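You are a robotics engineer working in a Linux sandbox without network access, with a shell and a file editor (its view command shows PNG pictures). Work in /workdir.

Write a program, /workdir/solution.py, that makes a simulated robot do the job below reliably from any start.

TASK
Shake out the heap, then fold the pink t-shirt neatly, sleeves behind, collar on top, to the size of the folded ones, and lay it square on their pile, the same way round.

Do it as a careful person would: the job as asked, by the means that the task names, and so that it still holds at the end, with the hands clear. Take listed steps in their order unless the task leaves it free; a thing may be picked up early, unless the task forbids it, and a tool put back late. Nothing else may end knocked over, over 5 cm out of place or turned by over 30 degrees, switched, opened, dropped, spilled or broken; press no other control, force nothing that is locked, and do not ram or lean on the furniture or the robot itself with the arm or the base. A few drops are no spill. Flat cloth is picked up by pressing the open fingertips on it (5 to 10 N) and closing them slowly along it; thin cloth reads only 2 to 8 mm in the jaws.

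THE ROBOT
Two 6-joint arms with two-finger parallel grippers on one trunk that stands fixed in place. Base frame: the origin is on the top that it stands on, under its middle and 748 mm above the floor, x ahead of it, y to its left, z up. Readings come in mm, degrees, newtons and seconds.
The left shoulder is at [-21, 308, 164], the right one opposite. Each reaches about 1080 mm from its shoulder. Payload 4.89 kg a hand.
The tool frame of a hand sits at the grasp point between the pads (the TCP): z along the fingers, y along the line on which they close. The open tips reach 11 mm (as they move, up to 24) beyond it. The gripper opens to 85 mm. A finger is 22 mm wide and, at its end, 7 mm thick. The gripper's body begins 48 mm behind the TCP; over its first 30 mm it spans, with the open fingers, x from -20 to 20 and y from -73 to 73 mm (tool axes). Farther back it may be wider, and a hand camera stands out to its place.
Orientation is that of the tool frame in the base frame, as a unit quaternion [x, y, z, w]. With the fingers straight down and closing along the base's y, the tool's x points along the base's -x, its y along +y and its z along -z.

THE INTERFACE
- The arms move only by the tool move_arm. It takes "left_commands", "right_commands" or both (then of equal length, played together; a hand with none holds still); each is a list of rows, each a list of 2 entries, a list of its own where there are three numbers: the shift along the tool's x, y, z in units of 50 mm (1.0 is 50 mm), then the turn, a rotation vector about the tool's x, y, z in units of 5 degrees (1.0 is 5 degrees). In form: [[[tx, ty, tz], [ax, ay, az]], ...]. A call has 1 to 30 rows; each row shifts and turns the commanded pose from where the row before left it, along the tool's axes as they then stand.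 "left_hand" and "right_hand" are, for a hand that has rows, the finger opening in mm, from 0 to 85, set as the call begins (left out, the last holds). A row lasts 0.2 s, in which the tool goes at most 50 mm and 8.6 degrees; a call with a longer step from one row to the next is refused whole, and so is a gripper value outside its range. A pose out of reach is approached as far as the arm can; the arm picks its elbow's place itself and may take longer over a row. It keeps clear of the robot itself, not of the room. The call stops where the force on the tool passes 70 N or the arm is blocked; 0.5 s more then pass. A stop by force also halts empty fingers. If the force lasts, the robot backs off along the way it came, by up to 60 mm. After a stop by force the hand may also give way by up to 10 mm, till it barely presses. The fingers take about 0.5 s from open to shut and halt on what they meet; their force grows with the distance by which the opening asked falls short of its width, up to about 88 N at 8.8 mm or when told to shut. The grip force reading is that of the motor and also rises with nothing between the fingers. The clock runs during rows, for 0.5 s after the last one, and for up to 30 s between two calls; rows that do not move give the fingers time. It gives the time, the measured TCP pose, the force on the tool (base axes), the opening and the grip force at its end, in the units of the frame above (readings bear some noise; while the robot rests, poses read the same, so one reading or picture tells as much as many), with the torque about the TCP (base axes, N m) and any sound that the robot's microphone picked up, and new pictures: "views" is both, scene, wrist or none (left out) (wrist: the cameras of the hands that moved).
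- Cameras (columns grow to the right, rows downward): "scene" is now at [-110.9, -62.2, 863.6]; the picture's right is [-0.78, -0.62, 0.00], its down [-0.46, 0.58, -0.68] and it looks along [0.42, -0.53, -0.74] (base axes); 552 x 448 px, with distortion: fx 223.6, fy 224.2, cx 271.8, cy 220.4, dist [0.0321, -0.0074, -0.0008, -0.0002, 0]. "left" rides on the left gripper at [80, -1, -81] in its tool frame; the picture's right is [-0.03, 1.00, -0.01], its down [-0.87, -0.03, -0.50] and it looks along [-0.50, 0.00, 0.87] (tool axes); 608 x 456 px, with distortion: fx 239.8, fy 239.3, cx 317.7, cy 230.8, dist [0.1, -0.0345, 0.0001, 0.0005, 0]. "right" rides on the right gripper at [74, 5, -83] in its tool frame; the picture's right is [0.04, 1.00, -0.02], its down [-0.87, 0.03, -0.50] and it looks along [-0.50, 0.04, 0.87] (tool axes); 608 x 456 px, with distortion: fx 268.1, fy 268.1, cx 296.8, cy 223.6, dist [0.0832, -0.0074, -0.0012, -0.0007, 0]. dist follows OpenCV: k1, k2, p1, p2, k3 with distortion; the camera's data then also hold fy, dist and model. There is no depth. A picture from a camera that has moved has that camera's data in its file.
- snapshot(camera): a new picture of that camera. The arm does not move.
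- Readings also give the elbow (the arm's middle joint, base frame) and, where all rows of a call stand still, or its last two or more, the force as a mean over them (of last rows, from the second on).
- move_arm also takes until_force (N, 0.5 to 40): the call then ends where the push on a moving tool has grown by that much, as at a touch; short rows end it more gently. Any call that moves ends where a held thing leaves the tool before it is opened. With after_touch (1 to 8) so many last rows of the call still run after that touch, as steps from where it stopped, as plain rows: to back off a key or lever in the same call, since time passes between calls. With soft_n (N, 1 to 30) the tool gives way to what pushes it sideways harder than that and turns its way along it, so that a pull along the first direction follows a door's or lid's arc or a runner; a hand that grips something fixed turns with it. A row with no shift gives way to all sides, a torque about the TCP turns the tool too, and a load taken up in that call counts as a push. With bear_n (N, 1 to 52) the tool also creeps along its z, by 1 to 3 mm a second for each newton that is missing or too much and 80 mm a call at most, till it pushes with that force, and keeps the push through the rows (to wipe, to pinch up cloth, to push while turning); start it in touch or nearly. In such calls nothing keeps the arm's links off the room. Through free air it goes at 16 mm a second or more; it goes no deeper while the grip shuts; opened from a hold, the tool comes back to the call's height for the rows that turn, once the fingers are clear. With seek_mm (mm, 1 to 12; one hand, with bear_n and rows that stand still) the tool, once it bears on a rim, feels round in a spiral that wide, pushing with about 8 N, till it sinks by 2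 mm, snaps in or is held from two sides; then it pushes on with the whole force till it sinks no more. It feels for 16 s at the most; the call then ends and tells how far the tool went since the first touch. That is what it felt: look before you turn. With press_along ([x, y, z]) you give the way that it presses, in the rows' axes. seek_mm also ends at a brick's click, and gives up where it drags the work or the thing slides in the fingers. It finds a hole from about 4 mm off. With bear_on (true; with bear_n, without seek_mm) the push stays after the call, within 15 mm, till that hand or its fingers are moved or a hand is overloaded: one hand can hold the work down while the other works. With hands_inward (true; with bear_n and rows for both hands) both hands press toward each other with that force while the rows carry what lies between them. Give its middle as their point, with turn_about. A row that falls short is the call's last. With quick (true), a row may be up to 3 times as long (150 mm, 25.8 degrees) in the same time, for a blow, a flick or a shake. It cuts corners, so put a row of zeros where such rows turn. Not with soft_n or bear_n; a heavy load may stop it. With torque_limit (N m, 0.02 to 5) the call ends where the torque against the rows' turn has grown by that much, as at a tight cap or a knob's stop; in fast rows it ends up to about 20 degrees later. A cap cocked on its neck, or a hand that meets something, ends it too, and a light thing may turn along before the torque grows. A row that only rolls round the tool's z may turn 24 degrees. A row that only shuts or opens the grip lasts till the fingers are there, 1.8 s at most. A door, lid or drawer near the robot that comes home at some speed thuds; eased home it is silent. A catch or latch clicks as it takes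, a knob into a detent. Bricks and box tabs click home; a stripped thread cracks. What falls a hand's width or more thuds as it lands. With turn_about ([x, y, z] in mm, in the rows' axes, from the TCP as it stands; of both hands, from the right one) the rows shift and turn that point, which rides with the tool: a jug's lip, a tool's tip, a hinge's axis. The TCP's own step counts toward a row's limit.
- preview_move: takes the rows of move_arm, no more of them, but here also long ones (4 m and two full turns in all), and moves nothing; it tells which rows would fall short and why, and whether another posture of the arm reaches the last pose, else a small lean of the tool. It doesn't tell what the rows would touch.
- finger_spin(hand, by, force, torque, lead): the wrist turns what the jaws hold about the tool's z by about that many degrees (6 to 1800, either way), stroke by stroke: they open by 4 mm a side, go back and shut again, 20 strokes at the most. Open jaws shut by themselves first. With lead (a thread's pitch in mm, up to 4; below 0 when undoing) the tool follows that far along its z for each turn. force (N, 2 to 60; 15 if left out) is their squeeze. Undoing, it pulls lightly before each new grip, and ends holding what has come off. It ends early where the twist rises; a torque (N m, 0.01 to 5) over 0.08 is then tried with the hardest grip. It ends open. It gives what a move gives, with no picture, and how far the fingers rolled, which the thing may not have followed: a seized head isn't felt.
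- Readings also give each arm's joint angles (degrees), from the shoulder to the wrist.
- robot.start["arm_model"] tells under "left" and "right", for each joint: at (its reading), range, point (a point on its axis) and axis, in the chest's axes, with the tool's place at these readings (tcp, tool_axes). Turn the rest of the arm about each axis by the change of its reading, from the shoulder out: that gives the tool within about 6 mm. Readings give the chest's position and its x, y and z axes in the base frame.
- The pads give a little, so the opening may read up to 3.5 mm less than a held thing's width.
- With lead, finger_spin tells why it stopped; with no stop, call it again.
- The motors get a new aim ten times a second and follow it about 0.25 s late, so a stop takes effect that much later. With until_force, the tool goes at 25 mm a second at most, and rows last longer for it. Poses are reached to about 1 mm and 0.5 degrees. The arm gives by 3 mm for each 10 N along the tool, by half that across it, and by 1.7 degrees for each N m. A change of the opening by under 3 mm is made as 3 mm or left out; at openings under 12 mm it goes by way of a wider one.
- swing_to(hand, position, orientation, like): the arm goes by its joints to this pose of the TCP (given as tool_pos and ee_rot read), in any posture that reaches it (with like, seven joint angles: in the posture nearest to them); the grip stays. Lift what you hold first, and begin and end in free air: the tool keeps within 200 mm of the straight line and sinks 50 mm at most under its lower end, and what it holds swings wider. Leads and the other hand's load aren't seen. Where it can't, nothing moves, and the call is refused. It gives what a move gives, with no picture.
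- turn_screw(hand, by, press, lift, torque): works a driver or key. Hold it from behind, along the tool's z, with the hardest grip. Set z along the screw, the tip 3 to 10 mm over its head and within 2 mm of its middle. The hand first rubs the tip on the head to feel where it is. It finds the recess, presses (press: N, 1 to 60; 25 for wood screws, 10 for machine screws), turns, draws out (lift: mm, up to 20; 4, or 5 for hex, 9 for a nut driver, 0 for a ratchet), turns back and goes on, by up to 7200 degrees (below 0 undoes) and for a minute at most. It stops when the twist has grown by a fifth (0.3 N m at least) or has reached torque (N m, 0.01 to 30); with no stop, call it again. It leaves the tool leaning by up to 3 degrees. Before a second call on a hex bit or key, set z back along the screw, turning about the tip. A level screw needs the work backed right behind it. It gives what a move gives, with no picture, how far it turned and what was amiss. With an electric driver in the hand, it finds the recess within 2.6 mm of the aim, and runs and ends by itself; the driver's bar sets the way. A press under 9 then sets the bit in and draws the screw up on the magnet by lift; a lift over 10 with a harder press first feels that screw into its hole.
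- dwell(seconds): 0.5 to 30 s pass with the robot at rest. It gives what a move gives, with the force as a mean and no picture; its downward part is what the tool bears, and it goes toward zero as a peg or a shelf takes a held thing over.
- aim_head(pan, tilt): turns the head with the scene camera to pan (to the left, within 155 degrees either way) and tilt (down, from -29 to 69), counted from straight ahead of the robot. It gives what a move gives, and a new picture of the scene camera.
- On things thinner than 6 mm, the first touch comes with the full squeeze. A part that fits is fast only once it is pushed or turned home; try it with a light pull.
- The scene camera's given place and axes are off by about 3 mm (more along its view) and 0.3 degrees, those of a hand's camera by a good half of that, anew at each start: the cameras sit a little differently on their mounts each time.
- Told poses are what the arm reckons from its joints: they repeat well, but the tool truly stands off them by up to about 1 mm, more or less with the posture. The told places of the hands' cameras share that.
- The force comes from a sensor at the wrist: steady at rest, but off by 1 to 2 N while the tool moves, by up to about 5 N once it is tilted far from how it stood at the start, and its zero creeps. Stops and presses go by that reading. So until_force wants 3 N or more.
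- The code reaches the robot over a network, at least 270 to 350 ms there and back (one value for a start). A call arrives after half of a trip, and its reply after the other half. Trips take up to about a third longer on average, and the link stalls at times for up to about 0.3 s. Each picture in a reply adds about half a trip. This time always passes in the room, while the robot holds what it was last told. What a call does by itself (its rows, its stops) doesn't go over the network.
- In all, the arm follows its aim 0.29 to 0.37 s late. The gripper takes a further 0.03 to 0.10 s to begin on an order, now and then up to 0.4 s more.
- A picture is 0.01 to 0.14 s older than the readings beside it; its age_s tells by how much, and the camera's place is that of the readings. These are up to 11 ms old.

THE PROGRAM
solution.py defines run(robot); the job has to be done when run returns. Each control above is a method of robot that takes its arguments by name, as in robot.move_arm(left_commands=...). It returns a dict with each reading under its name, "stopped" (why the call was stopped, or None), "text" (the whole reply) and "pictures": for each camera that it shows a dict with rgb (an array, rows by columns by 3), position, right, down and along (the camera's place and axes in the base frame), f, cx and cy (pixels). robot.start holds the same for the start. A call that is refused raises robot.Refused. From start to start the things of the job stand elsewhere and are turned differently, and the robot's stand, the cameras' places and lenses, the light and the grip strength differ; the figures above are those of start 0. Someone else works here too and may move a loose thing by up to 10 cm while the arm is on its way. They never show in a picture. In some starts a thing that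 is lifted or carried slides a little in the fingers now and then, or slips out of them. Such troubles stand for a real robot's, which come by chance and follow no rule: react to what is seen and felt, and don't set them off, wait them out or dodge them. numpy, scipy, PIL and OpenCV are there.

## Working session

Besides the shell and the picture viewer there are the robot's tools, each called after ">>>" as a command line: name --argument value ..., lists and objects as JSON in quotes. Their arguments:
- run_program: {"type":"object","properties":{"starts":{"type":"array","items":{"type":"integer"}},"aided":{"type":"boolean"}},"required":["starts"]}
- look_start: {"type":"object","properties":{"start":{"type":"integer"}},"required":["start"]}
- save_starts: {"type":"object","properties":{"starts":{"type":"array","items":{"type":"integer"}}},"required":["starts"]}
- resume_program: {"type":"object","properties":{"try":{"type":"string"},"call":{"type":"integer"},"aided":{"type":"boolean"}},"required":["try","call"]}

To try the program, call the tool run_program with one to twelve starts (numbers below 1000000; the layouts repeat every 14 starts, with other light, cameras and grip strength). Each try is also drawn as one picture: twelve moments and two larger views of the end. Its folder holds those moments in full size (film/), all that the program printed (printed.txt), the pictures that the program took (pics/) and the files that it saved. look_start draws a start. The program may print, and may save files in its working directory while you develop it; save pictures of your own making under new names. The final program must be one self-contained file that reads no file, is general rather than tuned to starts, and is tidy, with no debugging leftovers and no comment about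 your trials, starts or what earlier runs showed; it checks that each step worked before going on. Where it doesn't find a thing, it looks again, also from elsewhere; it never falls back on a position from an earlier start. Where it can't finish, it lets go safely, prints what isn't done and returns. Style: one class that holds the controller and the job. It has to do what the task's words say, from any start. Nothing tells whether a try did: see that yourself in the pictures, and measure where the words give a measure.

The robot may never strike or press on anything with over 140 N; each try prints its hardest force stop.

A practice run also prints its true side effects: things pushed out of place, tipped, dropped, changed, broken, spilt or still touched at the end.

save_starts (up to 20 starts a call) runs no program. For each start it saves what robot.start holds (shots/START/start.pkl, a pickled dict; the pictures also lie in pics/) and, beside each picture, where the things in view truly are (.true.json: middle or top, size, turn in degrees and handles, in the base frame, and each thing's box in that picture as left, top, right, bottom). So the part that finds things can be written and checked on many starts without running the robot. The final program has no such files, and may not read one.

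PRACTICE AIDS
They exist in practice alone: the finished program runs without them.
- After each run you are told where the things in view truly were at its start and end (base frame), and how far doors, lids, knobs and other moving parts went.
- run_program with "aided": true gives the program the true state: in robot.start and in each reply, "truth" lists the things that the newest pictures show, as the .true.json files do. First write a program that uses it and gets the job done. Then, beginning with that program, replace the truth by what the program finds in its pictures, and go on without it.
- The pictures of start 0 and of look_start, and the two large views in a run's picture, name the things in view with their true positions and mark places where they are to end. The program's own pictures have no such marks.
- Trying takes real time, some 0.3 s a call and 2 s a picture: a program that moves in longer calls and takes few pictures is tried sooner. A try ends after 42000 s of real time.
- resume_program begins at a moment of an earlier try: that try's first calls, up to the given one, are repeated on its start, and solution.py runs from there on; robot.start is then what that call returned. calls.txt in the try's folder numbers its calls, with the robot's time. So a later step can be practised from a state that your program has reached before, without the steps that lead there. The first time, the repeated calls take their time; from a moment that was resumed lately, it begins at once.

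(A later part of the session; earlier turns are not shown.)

```bash
cd /workdir/dev && ls && wc -l p*.py devbase.py x10.py && cat mk.sh dryall.sh && cat p0_head.py p1_geom.py
```

```text
cal.py
cal2.py
co.py
devbase.py
dr.py
dry.py
dry2.py
dry3.py
dryall.sh
dsum.sh
e1.py
e2.py
e3.py
ed.py
fake.py
fin.py
fv.py
gl.py
hf.py
hm.py
hm2.py
hr.py
hv.py
jf.py
lib.py
lk.py
mk.sh
mont.py
nk.py
off.py
old
old_p5.txt
p0_head.py
p1_geom.py
p2_vision.py
p3_shapes.py
p5_job.py
pc.py
pf.py
ph.py
pz.py
rs.py
sl.py
sm.py
st.py
state.py
sv.py
t1.py
t2.py
t3.py
t4.py
t5.py
tb.py
tr.py
v.py
wp.py
x1.py
x10.py
x2.py
x3.py
x4.py
x5.py
x6.py
x7.py
x8.py
x9.py
   16 p0_head.py
  165 p1_geom.py
  133 p2_vision.py
  250 p3_shapes.py
  642 p5_job.py
   21 pc.py
   12 pf.py
   13 ph.py
   24 pz.py
   57 devbase.py
   35 x10.py
 1368 total
#!/bin/bash
cd /workdir/dev; cat p[0-9]_*.py devbase.py "$@" > ../solution.py; python3 -m py_compile ../solution.py && date
#!/bin/bash
cd /workdir/dev; export OMP_NUM_THREADS=1; (python3 dry.py 0 1 2 3 4 5 6 > /workdir/tmp/o1 2>&1 &  python3 dry.py 7 8 9 10 11 12 13 > /workdir/tmp/o2 2>&1; wait); bash dsum.sh
"""Shake out a heaped t-shirt, fold it and lay it on the pile of folded ones.

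Lengths are in mm and angles in degrees, in the robot's base frame. A hand's pose is
[x, y, z, yaw, lean_x, lean_y]: the shut fingertips are at x, y, z, point down and are turned
by yaw, and the wrist is then leant toward (lean_x, lean_y) by that vector's length.
"""
import contextlib
import itertools

import cv2
import numpy as np
from scipy import interpolate, ndimage, optimize
from scipy.spatial import distance
from scipy.spatial.transform import Rotation

HANDS = ("left", "right")


# ---------------------------------------------------------------- geometry

def vec(*parts):
    return np.hstack(parts).astype(float)


def unit(v):
    return v / (np.linalg.norm(v, axis=-1, keepdims=True) + 1e-9)


def toward(angle):
    return vec(np.cos(np.radians(angle)), np.sin(np.radians(angle)))


def heading(v):
    return float(np.degrees(np.arctan2(v[1], v[0])))


def wrap(angle):
    return (angle + 180.0) % 360.0 - 180.0


def to_world(frame, points):
    """Plane points given in frame = (x, y, angle), in the base frame."""
    return np.asarray(points, float) @ np.array([toward(frame[2]), toward(frame[2] + 90)]) + frame[:2]


def to_frame(frame, points):
    return (np.asarray(points, float) - frame[:2]) @ np.array([toward(frame[2]), toward(frame[2] + 90)]).T


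def resample(polygon, step):
    """Evenly spaced points round a closed polygon."""
    ring = np.vstack([polygon, polygon[:1]])
    run = vec(0, np.cumsum(np.linalg.norm(np.diff(ring, axis=0), axis=1)))
    at = np.linspace(0, run[-1], max(int(round(run[-1] / step)), 4), endpoint=False)
    return np.column_stack([np.interp(at, run, ring[:, k]) for k in range(2)])


def normals(ring, span=2):
    """Outward normals of an anticlockwise ring of points."""
    tangent = unit(np.roll(ring, -span, 0) - np.roll(ring, span, 0))
    return np.column_stack([tangent[:, 1], -tangent[:, 0]])


# ---------------------------------------------------------------- the arms' shape

ARM_FOOT = {"left": vec(60, 420, 164), "right": vec(60, -420, 164)}
UPPER_ARM, FOREARM, SIDESTEP, WRIST, HAND, TIP = 425.0, 392.0, 134.0, 100.0, 242.0, 23.0
JOINT_LOW, JOINT_HIGH = vec(-60, -60, 16, -55, 20, -169), vec(120, 90, 156, 200, 160, 169)
TRUNK = np.array([[0, 0, 40, 55], [0, 0, 120, 50], [30, 0, 170, 40], [-60, 0, 180, 40]]
                 + [[-130, 0, z, 62] for z in range(200, 800, 50)] + [[-130, 0, 860, 90]], float)


def tool_frame(pose):
    """The TCP and the tool's axes, as columns, at a hand's pose."""
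    lean = Rotation.from_rotvec([-pose[5], pose[4], 0], degrees=True)
    axes = (lean * Rotation.from_euler("z", pose[3], degrees=True)).as_matrix() * [-1, 1, -1]
    return pose[:3] - TIP * axes[:, 2], axes


def rows_along(track):
    """The rows of move_arm that lead from each pose of a track to the next."""
    tools = [tool_frame(pose) for pose in track]
    return [[((q - p) @ a / 50).tolist(), (Rotation.from_matrix(a.T @ b).as_rotvec(degrees=True) / 5).tolist()]
            for (p, a), (q, b) in zip(tools, tools[1:])]


def joined(liftings, layings):
    """Join two hands' paths to their next ones by a swing about their middle; far swings go both ways."""
    liftings, layings = np.array(liftings), np.array(layings)
    before, after = (liftings[0, -1] - liftings[1, -1])[:2] / 2, (layings[0, 0] - layings[1, 0])[:2] / 2
    turn, options = wrap(heading(after) - heading(before)), []
    for swing in (turn, turn - 360 * np.sign(turn))[:1 + (abs(turn) > 110)]:
        layings[..., 3] = liftings[:, -1:, 3] + swing + wrap(layings[..., 3] - liftings[:, -1:, 3] - swing)
        count = max(2 + int(abs(swing) / 22), 4)
        poses = np.linspace(liftings[:, -1], layings[:, 0], count, axis=1)
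        polar = np.linspace([np.linalg.norm(before), heading(before)], [np.linalg.norm(after), heading(before) + swing], count)
        spokes = np.array([radius * toward(angle) for radius, angle in polar])
        poses[..., :2] = poses[..., :2].mean(axis=0) + [spokes, -spokes]
        options.append(np.hstack([liftings[:, :-1], poses, layings[:, 1:]]))
    return options


def rod(a, b, radius, count):
    """A row of spheres (x, y, z, radius) from a to b."""
    return np.column_stack([np.linspace(a, b, count), np.full(count, radius)])


def arm_shape(hand, pose):
    """Joint angles and covering spheres of an arm; None if out of reach.

    The spheres come in two arrays: foot and upper arm, then forearm and hand.
    """
    side = 1.0 if hand == "right" else -1.0
    (tcp, axes), foot, up = tool_frame(pose), ARM_FOOT[hand], vec(0, 0, 1)
    x, y, z = axes.T
    wrist = tcp - HAND * z
    span = np.linalg.norm((wrist - foot)[:2])
    if span <= SIDESTEP:
        return None
    turn = heading(wrist - foot) - side * np.degrees(np.arcsin(SIDESTEP / span))
    out, inward = vec(toward(turn), 0), side * vec(toward(turn + 90), 0)
    link = unit(side * np.cross(z, inward))
    knuckle = wrist - WRIST * link - SIDESTEP * inward
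    ahead, above = (knuckle - foot) @ out, (knuckle - foot)[2]
    cosine = (ahead ** 2 + above ** 2 - UPPER_ARM ** 2 - FOREARM ** 2) / (2 * UPPER_ARM * FOREARM)
    if abs(cosine) >= 1:
        return None
    bend = np.arccos(cosine)
    lift = np.arctan2(ahead, above) - np.arctan2(FOREARM * np.sin(bend), UPPER_ARM + FOREARM * cosine)
    joints = vec(side * turn, np.degrees([
        lift, bend, lift + bend + np.arctan2(link[2], link @ out), np.arccos(z @ inward),
        side * np.arctan2(np.cross(x, link) @ z, -link @ x)]))
    elbow = foot + UPPER_ARM * (np.sin(lift) * out + np.cos(lift) * up)
    inner = np.vstack([rod(foot - 130 * up, foot, 75, 3), rod(foot, foot + 150 * inward, 75, 3),
                       rod(foot + 138 * inward, elbow + 138 * inward, 60, 8),
                       rod(elbow, elbow + 150 * inward, 88, 3)])
    outer = np.vstack([rod(elbow, knuckle, 45, 8), rod(knuckle - 15 * inward, knuckle + SIDESTEP * inward, 48, 3),
                       rod(wrist - 15 * z, tcp - 90 * z, 46, 5), rod(tcp - 25 * z, tcp, 28, 2),
                       rod(tcp - 68 * z - 42 * y, tcp - 68 * z + 42 * y, 26, 3),
                       rod(tcp + 50 * x - 90 * z, tcp + 85 * x - 90 * z, 25, 2)])
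    return joints, inner, outer


def gaps(a, b):
    """The least distance of each of the sets of spheres in a from each of those in b."""
    a, b = np.asarray(a), np.asarray(b)
    p, q = a.reshape(-1, 4), b.reshape(-1, 4)
    apart = distance.cdist(p[:, :3], q[:, :3]) - p[:, 3:] - q[:, 3]
    return apart.reshape(a.shape[:2] + b.shape[:2]).min(axis=(1, 3))


def gap(a, b):
    return gaps([a], [b]).item()


def crowding(apart):
    """The cost of a distance between the two arms."""
    return 10 * np.maximum(26 - apart, 0) + 0.2 * np.maximum(80 - apart, 0)


def cheapest_leans(left, right):
    """Choose among the poses for each step of both arms' paths: (cost, left path, right path).

    A step holds the poses to choose from, the wanted one first, their costs and the arm's spheres.
    """
    def changes(steps, k):
        change = distance.cdist(*(poses - poses[0] for poses, _, _ in (steps[k], steps[k - 1])))
        return 0.4 * change + 0.3 * np.maximum(change - 24, 0) ** 2

    totals = []
    for k, (a, b) in enumerate(zip(left, right)):
        totals.append(a[1][:, None] + b[1] + crowding(gaps(a[2], b[2])))
        if k:
            halfway = (changes(left, k)[:, :, None] + totals[k - 1]).min(axis=1)
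            totals[k] += (halfway[:, None] + changes(right, k)).min(axis=2)
    chosen, onward = [], 0
    for k in reversed(range(len(totals))):
        i, j = np.unravel_index(np.argmin(totals[k] + onward), totals[k].shape)
        chosen.insert(0, (left[k][0][i], right[k][0][j]))
        onward = changes(left, k)[i][:, None] + changes(right, k)[j]
    return totals[-1].min(), *np.swapaxes(chosen, 0, 1)
```

```bash
cd /workdir/dev && cat p2_vision.py p3_shapes.py
```

```text
# ---------------------------------------------------------------- pictures as maps of the table

CELL = 2.0
MAP_ORIGIN = vec(-250, -850)
MAP = np.stack(np.meshgrid(np.arange(570), np.arange(850), indexing="ij"), -1) * CELL + MAP_ORIGIN


def project(picture, points):
    """Pixels of base-frame points in a hand's picture, and whether the picture shows them."""
    rays = points - picture["position"]
    depth = np.maximum(rays @ picture["along"], 1e-3)
    x, y = np.clip(rays @ picture["right"] / depth, -3, 3), np.clip(rays @ picture["down"] / depth, -3, 3)
    r2 = x * x + y * y
    k1, k2, p1, p2, k3 = picture.get("dist", np.zeros(5))
    gain = 1 + r2 * (k1 + r2 * (k2 + r2 * k3))
    u = picture["cx"] + picture["f"] * (x * gain + 2 * p1 * x * y + p2 * (r2 + 2 * x * x))
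    v = picture["cy"] + picture.get("fy", picture["f"]) * (y * gain + p1 * (r2 + 2 * y * y) + 2 * p2 * x * y)
    rows, columns = picture["rgb"].shape[:2]
    shown = (r2 < 2.4) & (u > 1) & (u < columns - 2) & (v > 1) & (v < rows - 2)
    # The open fingers hide the rays that meet their camera-side face.
    tcp, axes = picture["tool"]
    eye, ray = (picture["position"] - tcp) @ axes, rays @ axes
    reach = (13 - eye[0]) / np.minimum(ray[..., 0], -1e-3)
    across, along = np.abs(eye[1] + reach * ray[..., 1]), eye[2] + reach * ray[..., 2]
    hidden = (along < -40) | ((along < 18) & (across > 26) & (across < np.maximum(58, 45 - 1.5 * along)))
    return u.astype(np.float32), v.astype(np.float32), shown & ~hidden


def log_colour(picture):
    """Channels log(G/R), log(B/G) and log brightness: the first two hardly change in shadow."""
    red, green, blue = cv2.split(np.log(cv2.GaussianBlur(picture["rgb"].astype(np.float32), (0, 0), 0.7) + 8))
    return cv2.merge([green - red, blue - green, (red + green) / 2])


def top_view(picture, z):
    """The picture's log colours on the map at height z, and which cells it shows."""
    u, v, shown = project(picture, np.dstack([MAP, np.full(MAP.shape[:2], z)]))
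    return cv2.remap(log_colour(picture), u, v, cv2.INTER_LINEAR), shown


def sample(picture, colours, points, z):
    """Log colours at plane points of any array shape; NaN where the picture doesn't show them."""
    u, v, shown = project(picture, np.concatenate([points, np.full(points.shape[:-1] + (1,), z)], -1))
    values = np.stack([ndimage.map_coordinates(colours[..., k], [v, u], order=1) for k in range(3)], -1)
    values[~shown] = np.nan
    return values


def disc(radius):
    size = 2 * int(radius / CELL) + 1
    return cv2.getStructuringElement(cv2.MORPH_ELLIPSE, (size, size))


def morph(mask, operation, radius):
    return cv2.morphologyEx(mask.astype(np.uint8), operation, disc(radius)).astype(bool)


def fill(polygon):
    mask = np.zeros(MAP.shape[:2], np.uint8)
    cv2.fillPoly(mask, [np.round((polygon - MAP_ORIGIN) / CELL).astype(np.int32)[:, ::-1]], 1)
    return mask.astype(bool)


def outline(mask):
    """The smoothed, anticlockwise outline of a map mask, one point every CELL mm."""
    ring = max(cv2.findContours(mask.astype(np.uint8), cv2.RETR_EXTERNAL, cv2.CHAIN_APPROX_NONE)[0], key=len)
    ring = ndimage.gaussian_filter1d(ring[:, 0, ::-1] * CELL + MAP_ORIGIN, 1.2, axis=0, mode="wrap")
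    if cv2.contourArea(ring.astype(np.float32), oriented=True) < 0:
        ring = ring[::-1]
    return resample(ring + normals(ring) * CELL / 2, CELL)


def wood_colour(picture, z):
    """The bare top's log colour: the commonest one before the robot, pink left out."""
    colours, shown = top_view(picture, z)
    zone = colours[shown & (np.abs(MAP[..., 0] - 330) < 250) & (np.abs(MAP[..., 1]) < 480)]
    pinkness = zone[:, 1] - zone[:, 0]
    return np.median(zone[pinkness < np.percentile(pinkness, 25) + 0.25], axis=0)


def find_table(pictures, z):
    """The top's frame: its origin is the far right corner, its x points away from the robot."""
    views = [(picture, log_colour(picture), picture["wood"]) for picture in pictures]

    def best_edge(angles, offsets, span):
        scores = []
        for angle in angles:
            line = offsets[:, None, None] * toward(angle) + span[None, :, None] * toward(angle + 90)
            score = 0
            for picture, colours, wood in views:
                inside, *beyond = (sample(picture, colours, line + d * toward(angle), z) for d in (-7, 7, 24))
                step = np.clip(np.linalg.norm((inside - beyond) * [2, 1, 1], axis=-1).min(axis=0) - 0.2, 0, 0.5)
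                woody = np.exp(-np.sum(((inside - wood) / [0.2, 0.35, 0.8]) ** 2, axis=-1))
                score = score + np.nansum(step * woody, axis=1)
            scores.append(score)
        scores = ndimage.gaussian_filter(np.array(scores), (0.5, 1))
        i, j = np.unravel_index(np.argmax(scores), scores.shape)
        return angles[i], offsets[j]

    angle, far = best_edge(np.arange(-24, 24.1, 0.75), np.arange(480.0, 900, 4), np.arange(-480.0, 480, 16))
    _, right = best_edge([angle - 90], np.arange(340.0, 850, 4), np.arange(far - 440, far - 50, 8))
    return vec(far * toward(angle) + right * toward(angle - 90), angle)


def find_pink(pictures, z, region):
    """The pink cloth within a map region: the cells that are pink in every picture that shows them."""
    pink, seen = region.copy(), np.zeros_like(region)
    for picture in pictures:
        (colours, shown), wood = top_view(picture, z), picture["wood"]
        red, blue, light = -colours[..., 0], colours[..., 1], colours[..., 2]
        sure = shown & region & (red + blue > max(0.3, wood[1] - wood[0] + 0.25)) & (red > blue + 0.05)
        sure = morph(sure & (blue > wood[1] + 0.12) & (light > wood[2] - 1.2), cv2.MORPH_OPEN, 10)
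        if sure.sum() < 200:
            continue
        cloth = np.median(colours[sure], axis=0)
        axis = (cloth - wood)[:2] * [0.4, 1]
        pinkness = (red + blue) / (cloth[1] - cloth[0])
        unlike_wood = (colours - wood)[..., :2] @ axis > 0.55 * (cloth - wood)[:2] @ axis
        pink &= (unlike_wood & (pinkness > 0.4) & (red > blue - 0.02)) | ~shown
        seen |= shown
    labels, count = ndimage.label(morph(pink & seen, cv2.MORPH_OPEN, 2))
    if count == 0:
        return None
    plain = morph(labels == 1 + np.argmax(np.bincount(labels.ravel())[1:]), cv2.MORPH_CLOSE, 2)
    mask = ndimage.binary_fill_holes(plain)
    area = mask.sum() * CELL ** 2
    if area < 6000:
        return None
    return {"mask": mask, "outline": outline(mask), "middle": MAP[mask].mean(axis=0), "area": area,
            "print": morph(mask & ~plain, cv2.MORPH_OPEN, 6).sum() * CELL ** 2,
            "whole": (morph(mask, cv2.MORPH_DILATE, 4) & ~seen).sum() < 8}


# ---------------------------------------------------------------- shirt shapes

def mirrored(half):
    """A whole anticlockwise outline from its left half, which runs from the collar down."""
    half = np.array(half, float)
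    return np.vstack([half, (half * [1, -1])[-2:0:-1]])


# Both outlines start between the neck points, with x toward the collar; they are scaled to what is seen.
FOLDED = mirrored([[-11, 0], [-8, 28], [0, 51], [-20, 92], [-110, 88], [-210, 82], [-220, 72], [-220, 0]])
SPREAD = mirrored([[-11, 0], [-8, 28], [0, 52], [-37, 136], [-115, 247], [-192, 190], [-170, 158],
                   [-430, 159], [-430, 0]])
NECK, SHOULDER, CUFF_TOP, CUFF_LOW, ARMPIT, HEM = SPREAD[2:8]
FOLDED_SIZE = vec(220, 176)
PILE_HEIGHT = 28.0


def guess_piles(picture, z, region):
    """Likely frames of a folded yellow shirt in one picture, the best first."""
    colours, shown = top_view(picture, z)
    colours = cv2.GaussianBlur(colours * np.float32([1.6, 0.8, 0.45]), (0, 0), 1.5)[::2, ::2]
    shown, region, places = morph(shown, cv2.MORPH_ERODE, 8)[::2, ::2], region[::2, ::2], MAP[::2, ::2]
    slopes = np.gradient(colours, axis=(0, 1))
    edges = [np.minimum(np.linalg.norm(slopes[0] * c + slopes[1] * s, axis=-1) / 0.045, 1) * shown
             for c, s in (toward(a).astype(np.float32) for a in np.arange(12) * 15)]
    edges = [cv2.GaussianBlur(edge - 0.5 * edges[(k + 6) % 12], (0, 0), 0.8) for k, edge in enumerate(edges)]
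    mean = cv2.blur(colours[..., :2], (27, 27))
    spread = np.sqrt(np.maximum(cv2.blur(colours[..., :2] ** 2, (27, 27)) - mean ** 2, 0).sum(axis=-1))
    yellow = (mean[..., 0] > -0.55) & (mean[..., 1] < -0.28) & (spread < 0.07) & shown & region
    yellow[:40], yellow[-40:], yellow[:, :40], yellow[:, -40:] = False, False, False, False
    rows, columns = np.nonzero(yellow)
    if len(rows) == 0:
        return []
    ring = resample(FOLDED, 10)
    middle = vec(FOLDED[:, 0].min() / 2, 0)
    guesses = []
    for angle in np.arange(-180.0, 180, 6):
        turned = to_world(vec(0, 0, angle), ring - middle)
        score = sum(edges[round(heading(n) / 15) % 12][rows + round(p[0] / (2 * CELL)), columns + round(p[1] / (2 * CELL))]
                    for p, n in zip(turned, normals(turned, 1))) / len(ring)
        k = np.argmax(score)
        guesses.append((score[k], vec(to_world(vec(places[rows[k], columns[k]], angle), -middle), angle)))
    guesses.sort(key=lambda guess: -guess[0])
    best = guesses[0]
    opposite = next(g for g in guesses if abs(wrap(g[1][2] - best[1][2])) > 150)
    return [frame for score, frame in (best, opposite) if score > 0.2]


def fit_pile(pictures, frame, z, size=None):
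    """Fit the folded outline to where the top shirt's colour ends; without a size, also its size and height."""
    ring = resample(FOLDED, 6)
    inner = np.stack(np.meshgrid(np.arange(-170, -60, 10), np.arange(-50, 51, 10)), -1).reshape(-1, 2)
    views = []
    for picture in pictures:
        colours = log_colour(picture)
        top = sample(picture, colours, to_world(frame, inner), z)
        if np.isfinite(top).mean() > 0.5:
            unlike = np.linalg.norm((colours - np.nanmedian(top, axis=0)) / [0.07, 0.2, 0.7], axis=-1)
            views.append((picture, np.minimum(unlike / 1.6, 1).astype(np.float32), colours))
    if not views:
        return None

    def unpack(step):
        if size is not None:
            return frame + step * [1, 1, 0.5], size, z
        return frame + step[:3] * [1, 1, 0.5], 1 + step[3:5] / 150, z + step[5]

    def contrast(step, width):
        where, scale, height = unpack(step)
        points = to_world(where, ring * scale)
        probes = points + np.array([-1, -0.4, 0.4, 1])[:, None, None] * width * normals(points, 1)
        total = 0.0
        for picture, unlike, _ in views:
            u, v, shown = project(picture, np.dstack([probes, np.full(probes.shape[:2], height)]))
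            total += np.mean(vec(-1, -1, 1, 1) @ cv2.remap(unlike, u, v, cv2.INTER_LINEAR)
                             * shown.all(axis=0)) / 2
        return total / len(views) - 2e-5 * np.sum(step[3:] ** 2)

    step = np.zeros(6 if size is None else 3)
    for width in (12.0, 5.0):
        simplex = np.vstack([step, step + 0.6 * width * np.eye(len(step))])
        step = optimize.minimize(lambda s: -contrast(s, width), step, method="Nelder-Mead",
                                 options={"initial_simplex": simplex, "xatol": 0.2, "fatol": 1e-3}).x
    where, scale, height = unpack(step)
    # The neck band shows as dark arcs round the middle of the collar end.
    arcs = np.arange(40.0, 84, 2)[:, None, None] * np.array([toward(a) for a in range(130, 231, 5)]) * [1, 0.85]
    band = 0.0
    for picture, _, colours in views:
        light = sample(picture, colours, to_world(where, arcs * scale), height + 6)[..., 2]
        band += np.mean(np.nan_to_num(np.abs(light[4:] + light[:-4] - 2 * light[2:-2]))) / len(views)
    return {"frame": where, "size": scale, "z": height, "contrast": contrast(step, 5.0), "band": band}


def find_pile(pictures, z, region, size=None):
    """The top shirt of the pile, searched for in the first picture and fitted in all of them."""
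    fits = [fit_pile(pictures, frame, z, size) for frame in guess_piles(pictures[0], z, region)]
    fits = [fit for fit in fits if fit and fit["contrast"] > 0.2]
    return max(fits, key=lambda fit: fit["contrast"] + 2 * fit["band"], default=None)


def match(ring, stretch, near=None):
    """Where a stretch of the shirt's outline lies along a seen one: (misfit in mm, the shirt's frame).

    With near, only placings close to that frame count.
    """
    best = np.inf, None
    seen = ring[:, 0] + 1j * ring[:, 1]
    for scale in (0.94, 0.97, 1.0, 1.03, 1.06):
        corners = scale * (np.array(stretch, float) @ [1, 1j])
        run = vec(0, np.cumsum(np.abs(np.diff(corners))))
        part = np.interp(np.arange(0, run[-1], CELL), run, corners)
        windows = seen[(np.arange(len(seen))[:, None] + np.arange(len(part))) % len(seen)]
        middles, centred = windows.mean(axis=1), part - part.mean()
        turns = np.exp(1j * np.angle(windows @ centred.conj()))
        misfit = np.sqrt(np.mean(np.abs(windows - middles[:, None] - turns[:, None] * centred) ** 2, axis=1))
        origins = middles - turns * part.mean() / scale
        if near is not None:
            expected = to_world(near, [part.mean().real, part.mean().imag]) @ [1, 1j]
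            misfit[(np.abs(middles - expected) > 35) | (np.abs(wrap(np.angle(turns, deg=True) - near[2])) > 25)] = np.inf
        k = np.argmin(misfit)
        if misfit[k] < best[0]:
            best = misfit[k], vec(origins[k].real, origins[k].imag, np.angle(turns[k], deg=True))
    return best


def hull(ring):
    return resample(cv2.convexHull(ring.astype(np.float32))[:, 0].astype(float), CELL)


def nearest(ring, point):
    return int(np.argmin(np.linalg.norm(ring - point, axis=1)))


def outside(ring, point):
    """How far a point lies outside an outline; below zero within it."""
    return -cv2.pointPolygonTest(ring.astype(np.float32), tuple(map(float, point)), True)


def edge_at(ring, index):
    """A place to take hold of: a point of the outline and the way out of the cloth there."""
    return ring[index % len(ring)], normals(ring, 10)[index % len(ring)]


def find_sleeve(ring):
    """Match one flat sleeve with its shoulder and the neck."""
    stretch = np.vstack([SPREAD[-2:], SPREAD[:6], CUFF_LOW + 10 * unit(ARMPIT - CUFF_LOW)])
    return min(match(ring, stretch), match(ring, stretch[::-1] * [1, -1]), key=lambda m: m[0])


def shoulder_holds(ring, frame, reach, least_slope):
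    """On each side of the neck, the outermost place up to reach mm from it where the top edge lies bare.

    The edge counts as bare while it slopes away from the neck by least_slope or more.
    A hold is the place on the table, the way that the shirt's x points there, and the place on the shirt.
    """
    holds = []
    seam = vec(0, np.cumsum(np.linalg.norm(np.diff(SPREAD[2:5], axis=0), axis=1)))
    for side in (1, -1):
        first = nearest(ring, to_world(frame, NECK * [1, side]))
        edge = ring[(first + side * np.arange(round((reach + 26) / CELL))) % len(ring)]
        x, y = (to_frame(frame, edge) * [1, side]).T
        slope = ndimage.gaussian_filter1d(np.degrees(np.arctan2(-np.gradient(x), np.gradient(y))), 2)
        astray = (slope < least_slope) | (slope > 80)
        astray[:16], astray[-1] = False, True
        k = np.argmax(astray)
        k = max(k - (22 if slope[k] < least_slope else 12), 6)
        twist = side * (np.mean(slope[max(k - 8, 0):k + 9]) - 28)
        holds.append((edge[k], frame[2] + twist, vec(*[np.interp(k * CELL, seam, c) for c in SPREAD[2:5].T]) * [1, side]))
    return holds


def find_hem(ring):
    """Match the hem with both its corners."""
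    return match(ring, np.array([HEM + [110, 0], HEM, HEM * [1, -1], (HEM + [110, 0]) * [1, -1]]))


def hem_holds(ring, frame):
    """Holds near both corners of the hem; their places on the shirt count from the hem's middle."""
    local, inset = to_frame(frame, ring), 36
    across = local[(local[:, 0] < HEM[0] + 60) & (np.abs(local[:, 1]) < HEM[1] + 20), 1]
    points = [ring[nearest(local, vec(HEM[0] - 20, y))] for y in (across.min() + inset, across.max() - inset)]
    facing = heading(points[0] - points[1]) - 90
    return [(point, facing, vec(0, side * (HEM[1] - inset))) for point, side in zip(points, (1, -1))]


def far_holds(ring, points, angle):
    """Holds at the two of these points of an outline that lie farthest apart, above all along the given angle."""
    apart = distance.squareform(distance.pdist(to_frame(vec(0, 0, angle), points) * [1.6, 1]))
    tips = points[list(np.unravel_index(np.argmax(apart), apart.shape))]
    if abs(wrap(heading(tips[0] - tips[1]) - 90 - angle)) > 90:
        tips = tips[::-1]
    facing = heading(tips[0] - tips[1]) - 90
    return [(tip - 22 * edge_at(ring, nearest(ring, tip))[1], facing, vec(0, y)) for tip, y in zip(tips, (190, -190))]


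def find_collar(ring, near):
    end = NECK + 28 * unit(SHOULDER - NECK)
    return match(ring, np.vstack([end * [1, -1], SPREAD[-2:], SPREAD[:3], end]), near)


def sides_at(local, stations):
    """The left and the right ends of an outline's cuts at these x; zero where there is no cloth."""
    cuts = [local[np.abs(local[:, 0] - x) < 3, 1] for x in stations]
    return np.array([(cut.max(), cut.min()) if len(cut) else (0, 0) for cut in cuts]).T


def settle(ring, angle, stations, turn=True):
    """The frame at the middle of an outline's straight rear end, with x along its sides, which run at about that angle.

    The sides are taken at the stations, counted from that end; without turn the angle is kept.
    """
    frame = vec(ring.mean(axis=0), angle)
    for _ in range(2):
        x, y = to_frame(frame, ring).T
        frame[:2] = to_world(frame, [np.median(x[(np.abs(y) < 60) & (x < x.mean())]), 0])
        middles = sides_at(to_frame(frame, ring), stations).mean(axis=0)
        slope, offset = np.polyfit(stations, middles, 1) if turn else (0, np.median(middles))
        frame = vec(to_world(frame, [0, offset]), frame[2] + np.degrees(np.arctan(slope)))
    return frame


def judge_spread(ring, angle):
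    """A laid-out shirt's frame, and by how many mm its body and its sleeves fail to lie flat at their worst."""
    stations = np.arange(70, 200, 10)
    foot = settle(ring, angle, stations)
    left, right = sides_at(to_frame(foot, ring), stations)
    scale = np.clip(np.median(left - right) / (2 * HEM[1]), 0.96, 1.06)
    frame = vec(to_world(foot, [-scale * HEM[0], 0]), foot[2])

    def lacking(*marks):
        return max(outside(ring, to_world(frame, scale * mark * [1, side])) - slack for mark, slack in marks for side in (1, -1))

    misfit, collar = find_collar(ring, frame)
    body = max(lacking((NECK, 12), (SHOULDER, 12), (ARMPIT - [40, 0], 4), (HEM, 14)), 5 * (misfit - 3.2))
    sleeves = lacking((CUFF_TOP, 25), (CUFF_LOW, 15))
    return vec(frame[:2], frame[2] if collar is None else heading(collar[:2] - foot[:2])), body, sleeves


def judge_folded(cloth, frame, size):
    """The corners of a folded shirt's box in a frame whose x points to its collar, and what is wrong with its shape."""
    local = to_frame(frame, cloth["outline"])
    low, high, ring = local.min(axis=0), local.max(axis=0), hull(local)
    top = vec(high[0], (low[1] + high[1]) / 2, 0)
    collar = find_collar(local, top)[1]
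    faults = {"of the wrong size": np.abs(high - low - size).max() > 22,
              "not square": max(outside(ring, low), outside(ring, (low[0], high[1]))) > 30,
              "not showing its collar in the middle": collar is None or abs(collar[1] - top[1]) > 24}
    return np.array([low, high]), " and ".join(fault for fault, found in faults.items() if found)
```

```bash
cd /workdir/dev && sed -n 1,330p p5_job.py
```

```text
# ---------------------------------------------------------------- the job

OPEN, JAW, AJAR = 85.0, 40.0, 30.0  # finger openings: to look, to pinch, to let go
PRESS = 7.0
DOOR_ROOM = 80.0  # an upright hand keeps this far from the table's far edge
LEANS = np.array([vec(0, 0)] + [lean * toward(way) for lean in (10, 21, 33, 45) for way in range(0, 360, 30)])
LEFT_PARKED = vec(30, 120, 680, 0, 0, 0)
LEFT_ASIDE = vec(350, 470, 430, -90, 0, 0)
LOOKOUTS = [(vec(320, 120, 500, 0, 27, 0), vec(373, -330, 500, 0, 18, 0)),
            (vec(330, 40, 430, 0, 30, 0), vec(400, -480, 480, 0, 10, 0)),
            (vec(400, 260, 520, 0, 20, 0), vec(400, -150, 520, 0, 10, 0))]
FIXTURES = [np.array([[-40, y - 102], [165, y - 102], [165, y + 102], [-40, y + 102]]) for y in (420, -420)]
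FIXTURES.append(np.array([[-170, -55], [50, -55], [80, -25], [80, 25], [50, 55], [-170, 55]]))
P = dict(cjaw=64, clayers=16, hlayers=4.5, hemin=36, reach1=95, reach=128, bite=22, cuff=32, lean=40, peg=17, carry=58, over=0, tilt=25, hemgrip=27, hlean=30, hbite=36, hline=2, span=66, aside=4, stage=44, askew=200)


class Mishap(Exception):
    """A step did not work; the shirt has to be spread out anew."""


class NoWay(Mishap):
    """The arms can't follow a path; nothing has moved."""


class Moved(Exception):
    """The shirt no longer lies where it was seen."""


class GiveUp(Exception):
    """The job can't be finished."""


class ShirtFolder:
    def __init__(self, robot):
        self.robot = robot
        self.reading = robot.start
        self.floor = -4.0    # height of the table's top
        self.wood = {}       # its colour in each hand's camera
        self.table = None    # frame of the table's top
        self.pile = None     # frame, size and height of the pile's top shirt
        self.place = None    # frame of the neck of the spread shirt
        self.shirt = None    # where the shirt is expected
        self.collar = None   # frame at which its neck is expected, where that is known
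        self.seen = None     # the shirt as it was seen since the last move
        self.setbacks = 0

    # ------------------------------------------------------------ moving

    def pose(self, hand):
        axes = Rotation.from_quat(self.reading[f"{hand}_ee_rot"]).as_matrix()
        lean = unit(-axes[:2, 2]) * np.degrees(np.arccos(min(-axes[2, 2], 1.0)))
        upright = Rotation.from_rotvec([lean[1], -lean[0], 0], degrees=True).as_matrix() @ axes
        joints = self.reading[f"{hand}_joint angles"]
        rough = (joints[6] - joints[0]) * (1 if hand == "left" else -1)
        yaw = rough + wrap(heading(-upright[:, 0]) - rough)
        return vec(self.reading[f"{hand}_tool_pos"] + TIP * axes[:, 2], yaw, lean)

    def holds(self, hand):
        return 0.2 < self.reading[f"{hand}_finger_gap"] < 15

    def send(self, **order):
        self.seen = None
        try:
            self.reading = self.robot.move_arm(**order)
        except self.robot.Refused as refusal:
            raise Mishap(f"a move was refused ({refusal})") from refusal
        if self.reading["stopped"] and "until_force" not in order:
            raise Mishap(self.reading["stopped"])

    def move(self, paths, step=44.0, opening=None, views=None, **options):
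        """Take the hands through their lists of poses together, step mm a row; a pose out of reach is passed by."""
        keys = np.array([np.vstack([self.pose(hand), *path]) for hand, path in paths.items()])
        legs = np.diff(keys, axis=1)
        counts = np.maximum(np.linalg.norm(legs[..., :3], axis=2) / step, np.linalg.norm(legs[..., 3:], axis=2) / 7)
        ends = np.cumsum(np.maximum(counts.max(axis=0), 1))
        rows = int(np.ceil(ends[-1]))
        times = np.linspace(0, ends[-1], rows + 1)
        tracks = interpolate.interp1d(vec(0, ends), keys, axis=1)(times)
        for first in range(0, rows, 30):
            last = min(first + 30, rows)
            order = {f"{hand}_commands": rows_along(track[first:last + 1]) for hand, track in zip(paths, tracks)}
            if opening is not None and first == 0:
                order.update({f"{hand}_hand": opening for hand in paths})
            if views and last == rows:
                order["views"] = views
            self.send(**order, **options)
            off = np.linalg.norm(tracks - [[self.pose(hand)] for hand in paths], axis=2).max(axis=0)
            if off[last] > 12 and not {"bear_n", "until_force"} & set(options):
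                passed = np.searchsorted(ends, times[first + np.argmin(off[first:last + 1])], "right") + 1
                if passed >= len(ends):
                    raise Mishap("an arm could not reach")
                rest = {hand: path[passed:] for hand, path in paths.items()}
                return self.move(rest, np.min(step), None, views, **options)

    def strain(self, hand, pose):
        """How far a pose goes past the joints' ranges or into the robot and the room; with the arm's spheres."""
        shape = arm_shape(hand, pose)
        if shape is None:
            return 500.0, rod(pose[:3], pose[:3], 50, 40)
        joints, inner, outer = shape
        spheres = np.vstack([inner, outer])
        hanging = rod(pose[:3], pose[:3] * [1, 1, 0], 26, 12)
        clear = [gap(spheres, TRUNK) - 15, gap(outer[8:-2], inner[:-3]) - 30, gap(outer[-2:], inner[:-3]) - 6,
                 gap(hanging, inner[4:6]), outer[:16, 2].min() - self.floor - 70]
        if self.table is not None:
            clear.append(-5 * (to_frame(self.table, outer[:, :2])[:, 0] + outer[:, 3] + 8).max())
        beyond = np.maximum(np.maximum(JOINT_LOW - joints, joints - JOINT_HIGH), 0)
        return 5 * beyond.sum() - np.minimum(clear, 0).sum(), spheres

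    def trouble(self, paths):
        """The worst strain and crowding on the straight ways through the hands' poses."""
        count = len(next(iter(paths.values())))
        keys = np.array([paths.get(hand, [self.pose(hand)] * count) for hand in HANDS])
        run = vec(0, np.cumsum(np.linalg.norm(np.diff(keys, axis=1) * [1, 1, 1, 2, 4, 4], axis=2).max(axis=0) + 1))
        worst = 0.0
        for poses in interpolate.interp1d(run, keys.swapaxes(0, 1), axis=0)(np.arange(run[-1], 20, -45)):
            (left, a), (right, b) = (self.strain(hand, pose) for hand, pose in zip(HANDS, poses))
            worst = max(worst, 10 * (left + right) + crowding(gap(a, b)))
        return worst

    def rise(self, hand, height=120.0):
        pose = self.pose(hand)
        pose[2] = max(pose[2], self.floor + height)
        return pose

    def travel(self, goals, **options):
        """Take empty hands up and over to their goals, by the first way that keeps the arms clear."""
        starts = np.array([self.rise(hand) for hand in goals])
        ends = np.array(list(goals.values()))
        turning, leading = vec(0, 0, 0, 1, 1, 1), np.eye(len(goals))[:, :1]
        best_cost, best = np.inf, None
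        for share in (0.5, turning, 1 - turning, leading, 1 - leading):
            way = {hand: [a, via, b] for hand, a, via, b in zip(goals, starts, starts + share * (ends - starts), ends)}
            cost = self.trouble(way)
            if cost < best_cost:
                best_cost, best = cost, way
            if cost < 10:
                break
        self.move(best, **options)

    def leanings(self, hand, pose, level=False):
        """The pose with each of the added leans, their costs and the arm's spheres; level keeps both tips level."""
        leans = to_world(vec(0, 0, pose[3]), LEANS[np.abs(LEANS[:, 1]) < 1] if level else LEANS)
        poses = pose + np.pad(leans, ((0, 0), (4, 0)))
        strains, spheres = zip(*(self.strain(hand, trial) for trial in poses))
        return poses, 10 * np.array(strains) + np.sum(leans ** 2, axis=1) / (12 if level else 40), spheres

    def ease(self, hand, pose):
        poses, costs, _ = self.leanings(hand, pose)
        return poses[np.argmin(costs)]

    def turnings(self, hand, path):
        """The steps to choose from for each way round in which a hand can follow a path."""
        turned = (np.array(path) + vec(0, 0, 0, 180 * half_turns, 0, 0) for half_turns in range(-3, 4))
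        return [[self.leanings(hand, pose, k < 2) for k, pose in enumerate(poses)] for poses in turned
                if all(abs(pose[3] - heading(pose[:3] - ARM_FOOT[hand])) < 190 for pose in poses)]

    def plan(self, *options):
        """Choose among pairs of paths and share them out among the hands, turned and leant as the arms do best.

        A path begins with the poses above and on the place that is pinched. A single one goes to the right hand.
        """
        pairs = []
        for paths in options:
            if len(paths) == 2:
                for a, b in (paths, paths[::-1]):
                    pairs += itertools.product(self.turnings("left", a), self.turnings("right", b))
            else:
                idle = [part[:1] for part in self.leanings("left", self.pose("left"))]
                pairs += [([idle] * len(steps), steps) for steps in self.turnings("right", paths[0])]
        best_cost, best = np.inf, None
        for pair in pairs:
            cost, left, right = cheapest_leans(*pair)
            chosen = {"left": left, "right": right} if len(options[0]) == 2 else {"right": right}
            trouble = self.trouble(chosen) if cost < best_cost else np.inf
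            if trouble < 600 and cost + trouble < best_cost:
                best_cost, best = cost + trouble, chosen
        self.note("plan", cost=best_cost, paths=best, trouble=best and self.trouble(best))
        if best is None:
            raise NoWay("the arms can't follow the path")
        return best

    # ------------------------------------------------------------ looking

    def pictures(self):
        """The hands' pictures of the last move, each with its tool's frame and the table's colour as seen from afar."""
        pictures = []
        for hand in HANDS:
            if hand in self.reading["pictures"]:
                picture = dict(self.reading["pictures"][hand], tool=tool_frame(self.pose(hand)))
                if self.pose(hand)[2] > 200:
                    self.wood[hand] = wood_colour(picture, self.floor)
                pictures.append(dict(picture, wood=self.wood[hand]))
        return pictures

    def top(self):
        local = to_frame(self.table, MAP)
        return (local[..., 0] < 4) & (local[..., 0] > -780) & (local[..., 1] > -4) & (local[..., 1] < 1100)

    def pile_mask(self):
        return fill(to_world(self.pile["frame"], FOLDED * self.pile["size"]))

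    def pile_size(self):
        return self.pile["size"] * FOLDED_SIZE

    def pile_box(self):
        """Two corners of the pile's box in its frame; its rounded edges reach a little beyond the fitted outline."""
        length, width = self.pile_size() + [5, 10]
        return np.array([[-length, -width / 2], [0, width / 2]])

    def pink_on_pile(self):
        return find_pink(self.view_pile(), self.pile["z"] + 22, morph(self.pile_mask(), cv2.MORPH_DILATE, 60))

    def pink_in(self, pictures, height=4.0):
        return find_pink(pictures, self.floor + height, self.top() & ~morph(self.pile_mask(), cv2.MORPH_DILATE, 18))

    def look(self, height=4.0):
        """Look at the shirt with both hands; where it isn't wholly in view, look again from elsewhere."""
        if self.seen:
            return self.seen
        for elsewhere in (vec(400, -260), vec(400, 0), vec(400, 200), None):
            x, y = to_frame(self.table, self.shirt)
            x, y = np.clip(to_world(self.table, [min(x, -200), y]), [350, -260], [600, 200])
            self.travel({"left": self.ease("left", vec(x, y + 150, 430, -90, 0, 0)),
                         "right": self.ease("right", vec(x, y - 150, 430, 90, 0, 0))}, opening=OPEN, views="wrist")
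            cloth = self.pink_in(self.pictures(), height)
            self.note("look", cloth=cloth)
            expected, self.shirt = self.shirt, cloth["middle"] if cloth else elsewhere
            if cloth and (cloth["whole"] or np.linalg.norm(self.shirt - expected) < 50):
                self.seen = dict(cloth, confirmed=np.linalg.norm(self.shirt - expected) < 3)
                return self.seen
        raise GiveUp("the pink shirt is not to be seen on the table")

    def still_there(self, cloth):
        """Whether the hands above the cloth see its edge where it was."""
        shifts = []
        for picture in self.pictures():
            now, ring = self.pink_in([picture]), cloth["outline"]
            shown = project(picture, np.column_stack([ring, np.full(len(ring), self.floor)]))[2]
            near = ring[shown & (np.linalg.norm(ring - picture["tool"][0][:2], axis=1) < 60)]
            if now and len(near):
                shifts.append(np.percentile([abs(outside(now["outline"], point)) for point in near], 75))
        return max(shifts, default=np.inf) < 15

    def survey(self):
        """Find the table, the pile and the heap, and choose where to work."""
        for left, right in LOOKOUTS:
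            self.travel({"left": left, "right": right}, opening=OPEN, views="wrist")
            pictures = self.pictures()
            self.table = find_table(pictures, self.floor)
            self.pile = find_pile(pictures[:1], self.floor + PILE_HEIGHT, self.top(), vec(1, 1))
            heap = self.pile and self.pink_in(pictures)
            if heap:
                self.shirt = heap["middle"]
                self.feel_table(heap)
                self.table = find_table(pictures, self.floor)
                if self.measure_pile():
                    self.place = self.choose_place()
                    return
        raise GiveUp("the pink heap and the pile were not both found")

    def clearance(self):
        """Map of the distance to the pile and to what the robot stands on."""
        taken = np.any([self.pile_mask()] + [fill(polygon) for polygon in FIXTURES], axis=0)
        return (ndimage.distance_transform_edt(~taken) - ndimage.distance_transform_edt(taken)) * CELL

    def feel_table(self, heap):
        free = (self.clearance() > 90) & morph(self.top() & ~heap["mask"], cv2.MORPH_ERODE, 130)
        spot = MAP[free][nearest(MAP[free], vec(420, 0))]
        self.move({"left": [vec(330, 250, 500, 0, 0, 0)] * 2,
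                   "right": [vec(spot, 180, 0, 0, 0), vec(spot, 15, 0, 0, 0)]}, opening=JAW)
        self.press(["right"])
        self.floor = self.pose("right")[2] + 2.5

    def view_pile(self):
        """Two pictures of the pile from the right hand."""
        middle = to_world(self.pile["frame"], [-FOLDED_SIZE[0] / 2, 0])
        self.travel({"right": self.rise("right", 230), "left": LEFT_PARKED}, opening=OPEN)
        pictures = []
        for offset, lean in ((vec(60, 10), vec(28, 0)), (vec(156, -86), vec(38, -10))):
            self.travel({"right": self.ease("right", vec(middle + offset, 270, 0, lean))}, views="wrist")
            pictures += self.pictures()
        return pictures

    def measure_pile(self):
        pile = find_pile(self.view_pile(), self.floor + PILE_HEIGHT, self.top())
        self.note("pile", pile=pile, floor=self.floor)
        self.pile = pile or self.pile
        return pile is not None

    def choose_place(self):
        """The frame in which to spread the shirt, with the most room for it and for the hands that fold it."""
        clearance = self.clearance()
        body = np.vstack([resample(SPREAD, 30) * [1, 0.95], [HEM - [55, 5], (HEM - [55, 5]) * [1, -1]]])
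        grips = np.array([p * [1, s] for p in (vec(-5, 66), vec(-60, 168), vec(-120, 218), vec(-410, 156)) for s in (1, -1)])
        origins = np.stack(np.meshgrid(np.arange(250, 600, 10), np.arange(-480, -100, 10)), -1).reshape(-1, 1, 2)
        best_score, best = -np.inf, None
        for angle in range(-120, -95, 3):
            points = origins + to_world(vec(0, 0, angle), np.vstack([grips, body]))
            free = ndimage.map_coordinates(clearance, np.moveaxis((points - MAP_ORIGIN) / CELL, -1, 0), order=0)
            local, n = to_frame(self.table, points), len(grips)
            feet = np.hstack([np.linalg.norm(points[:, :n] - foot[:2], axis=2) for foot in ARM_FOOT.values()])
            room = np.hstack([free[:, :n] - 62, free[:, n:] - 20, -local[:, :n, 0] - 90, local[..., 1] - 100,
                              feet - 270, (900 - feet) / 2])
            score = -np.exp(-room / 15).sum(axis=1) - 0.05 * abs(angle + 108)
            if score.max() > best_score:
                best_score, best = score.max(), vec(origins[np.argmax(score), 0], angle)
        return best

    # ------------------------------------------------------------ handling cloth

    def grip_poses(self, point, outward, bite, thickness=2.0, jaw=JAW):
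        """Poses above and on an edge of the cloth: one fingertip on it, bite mm in, and the other on the table."""
        spot = point + (jaw / 2 - bite) * toward(outward)
        cant = np.degrees(thickness / (jaw + 7)) * toward(outward)
        return [vec(spot, self.floor + 120, outward + 90, 0, 0), vec(spot, self.floor + 3 + thickness / 2, outward + 90, cant)]

    def parting(self, pose, way):
        """The poses that draw opened fingers off the cloth."""
        return [pose + vec(25 * way, 15, 0, 0, 0), pose + vec(45 * way, 115, 0, -0.5 * pose[4:])]

    def press(self, hands):
        """Let the fingertips sink until they bear on what is under them."""
        for _ in range(8):
            self.move({hand: [self.pose(hand)] * 3 for hand in hands}, bear_n=PRESS)
            if min(self.reading[f"{hand}_contact_force"][2] for hand in hands) > PRESS - 2.5:
                return
        raise Mishap("the fingers met nothing")
```

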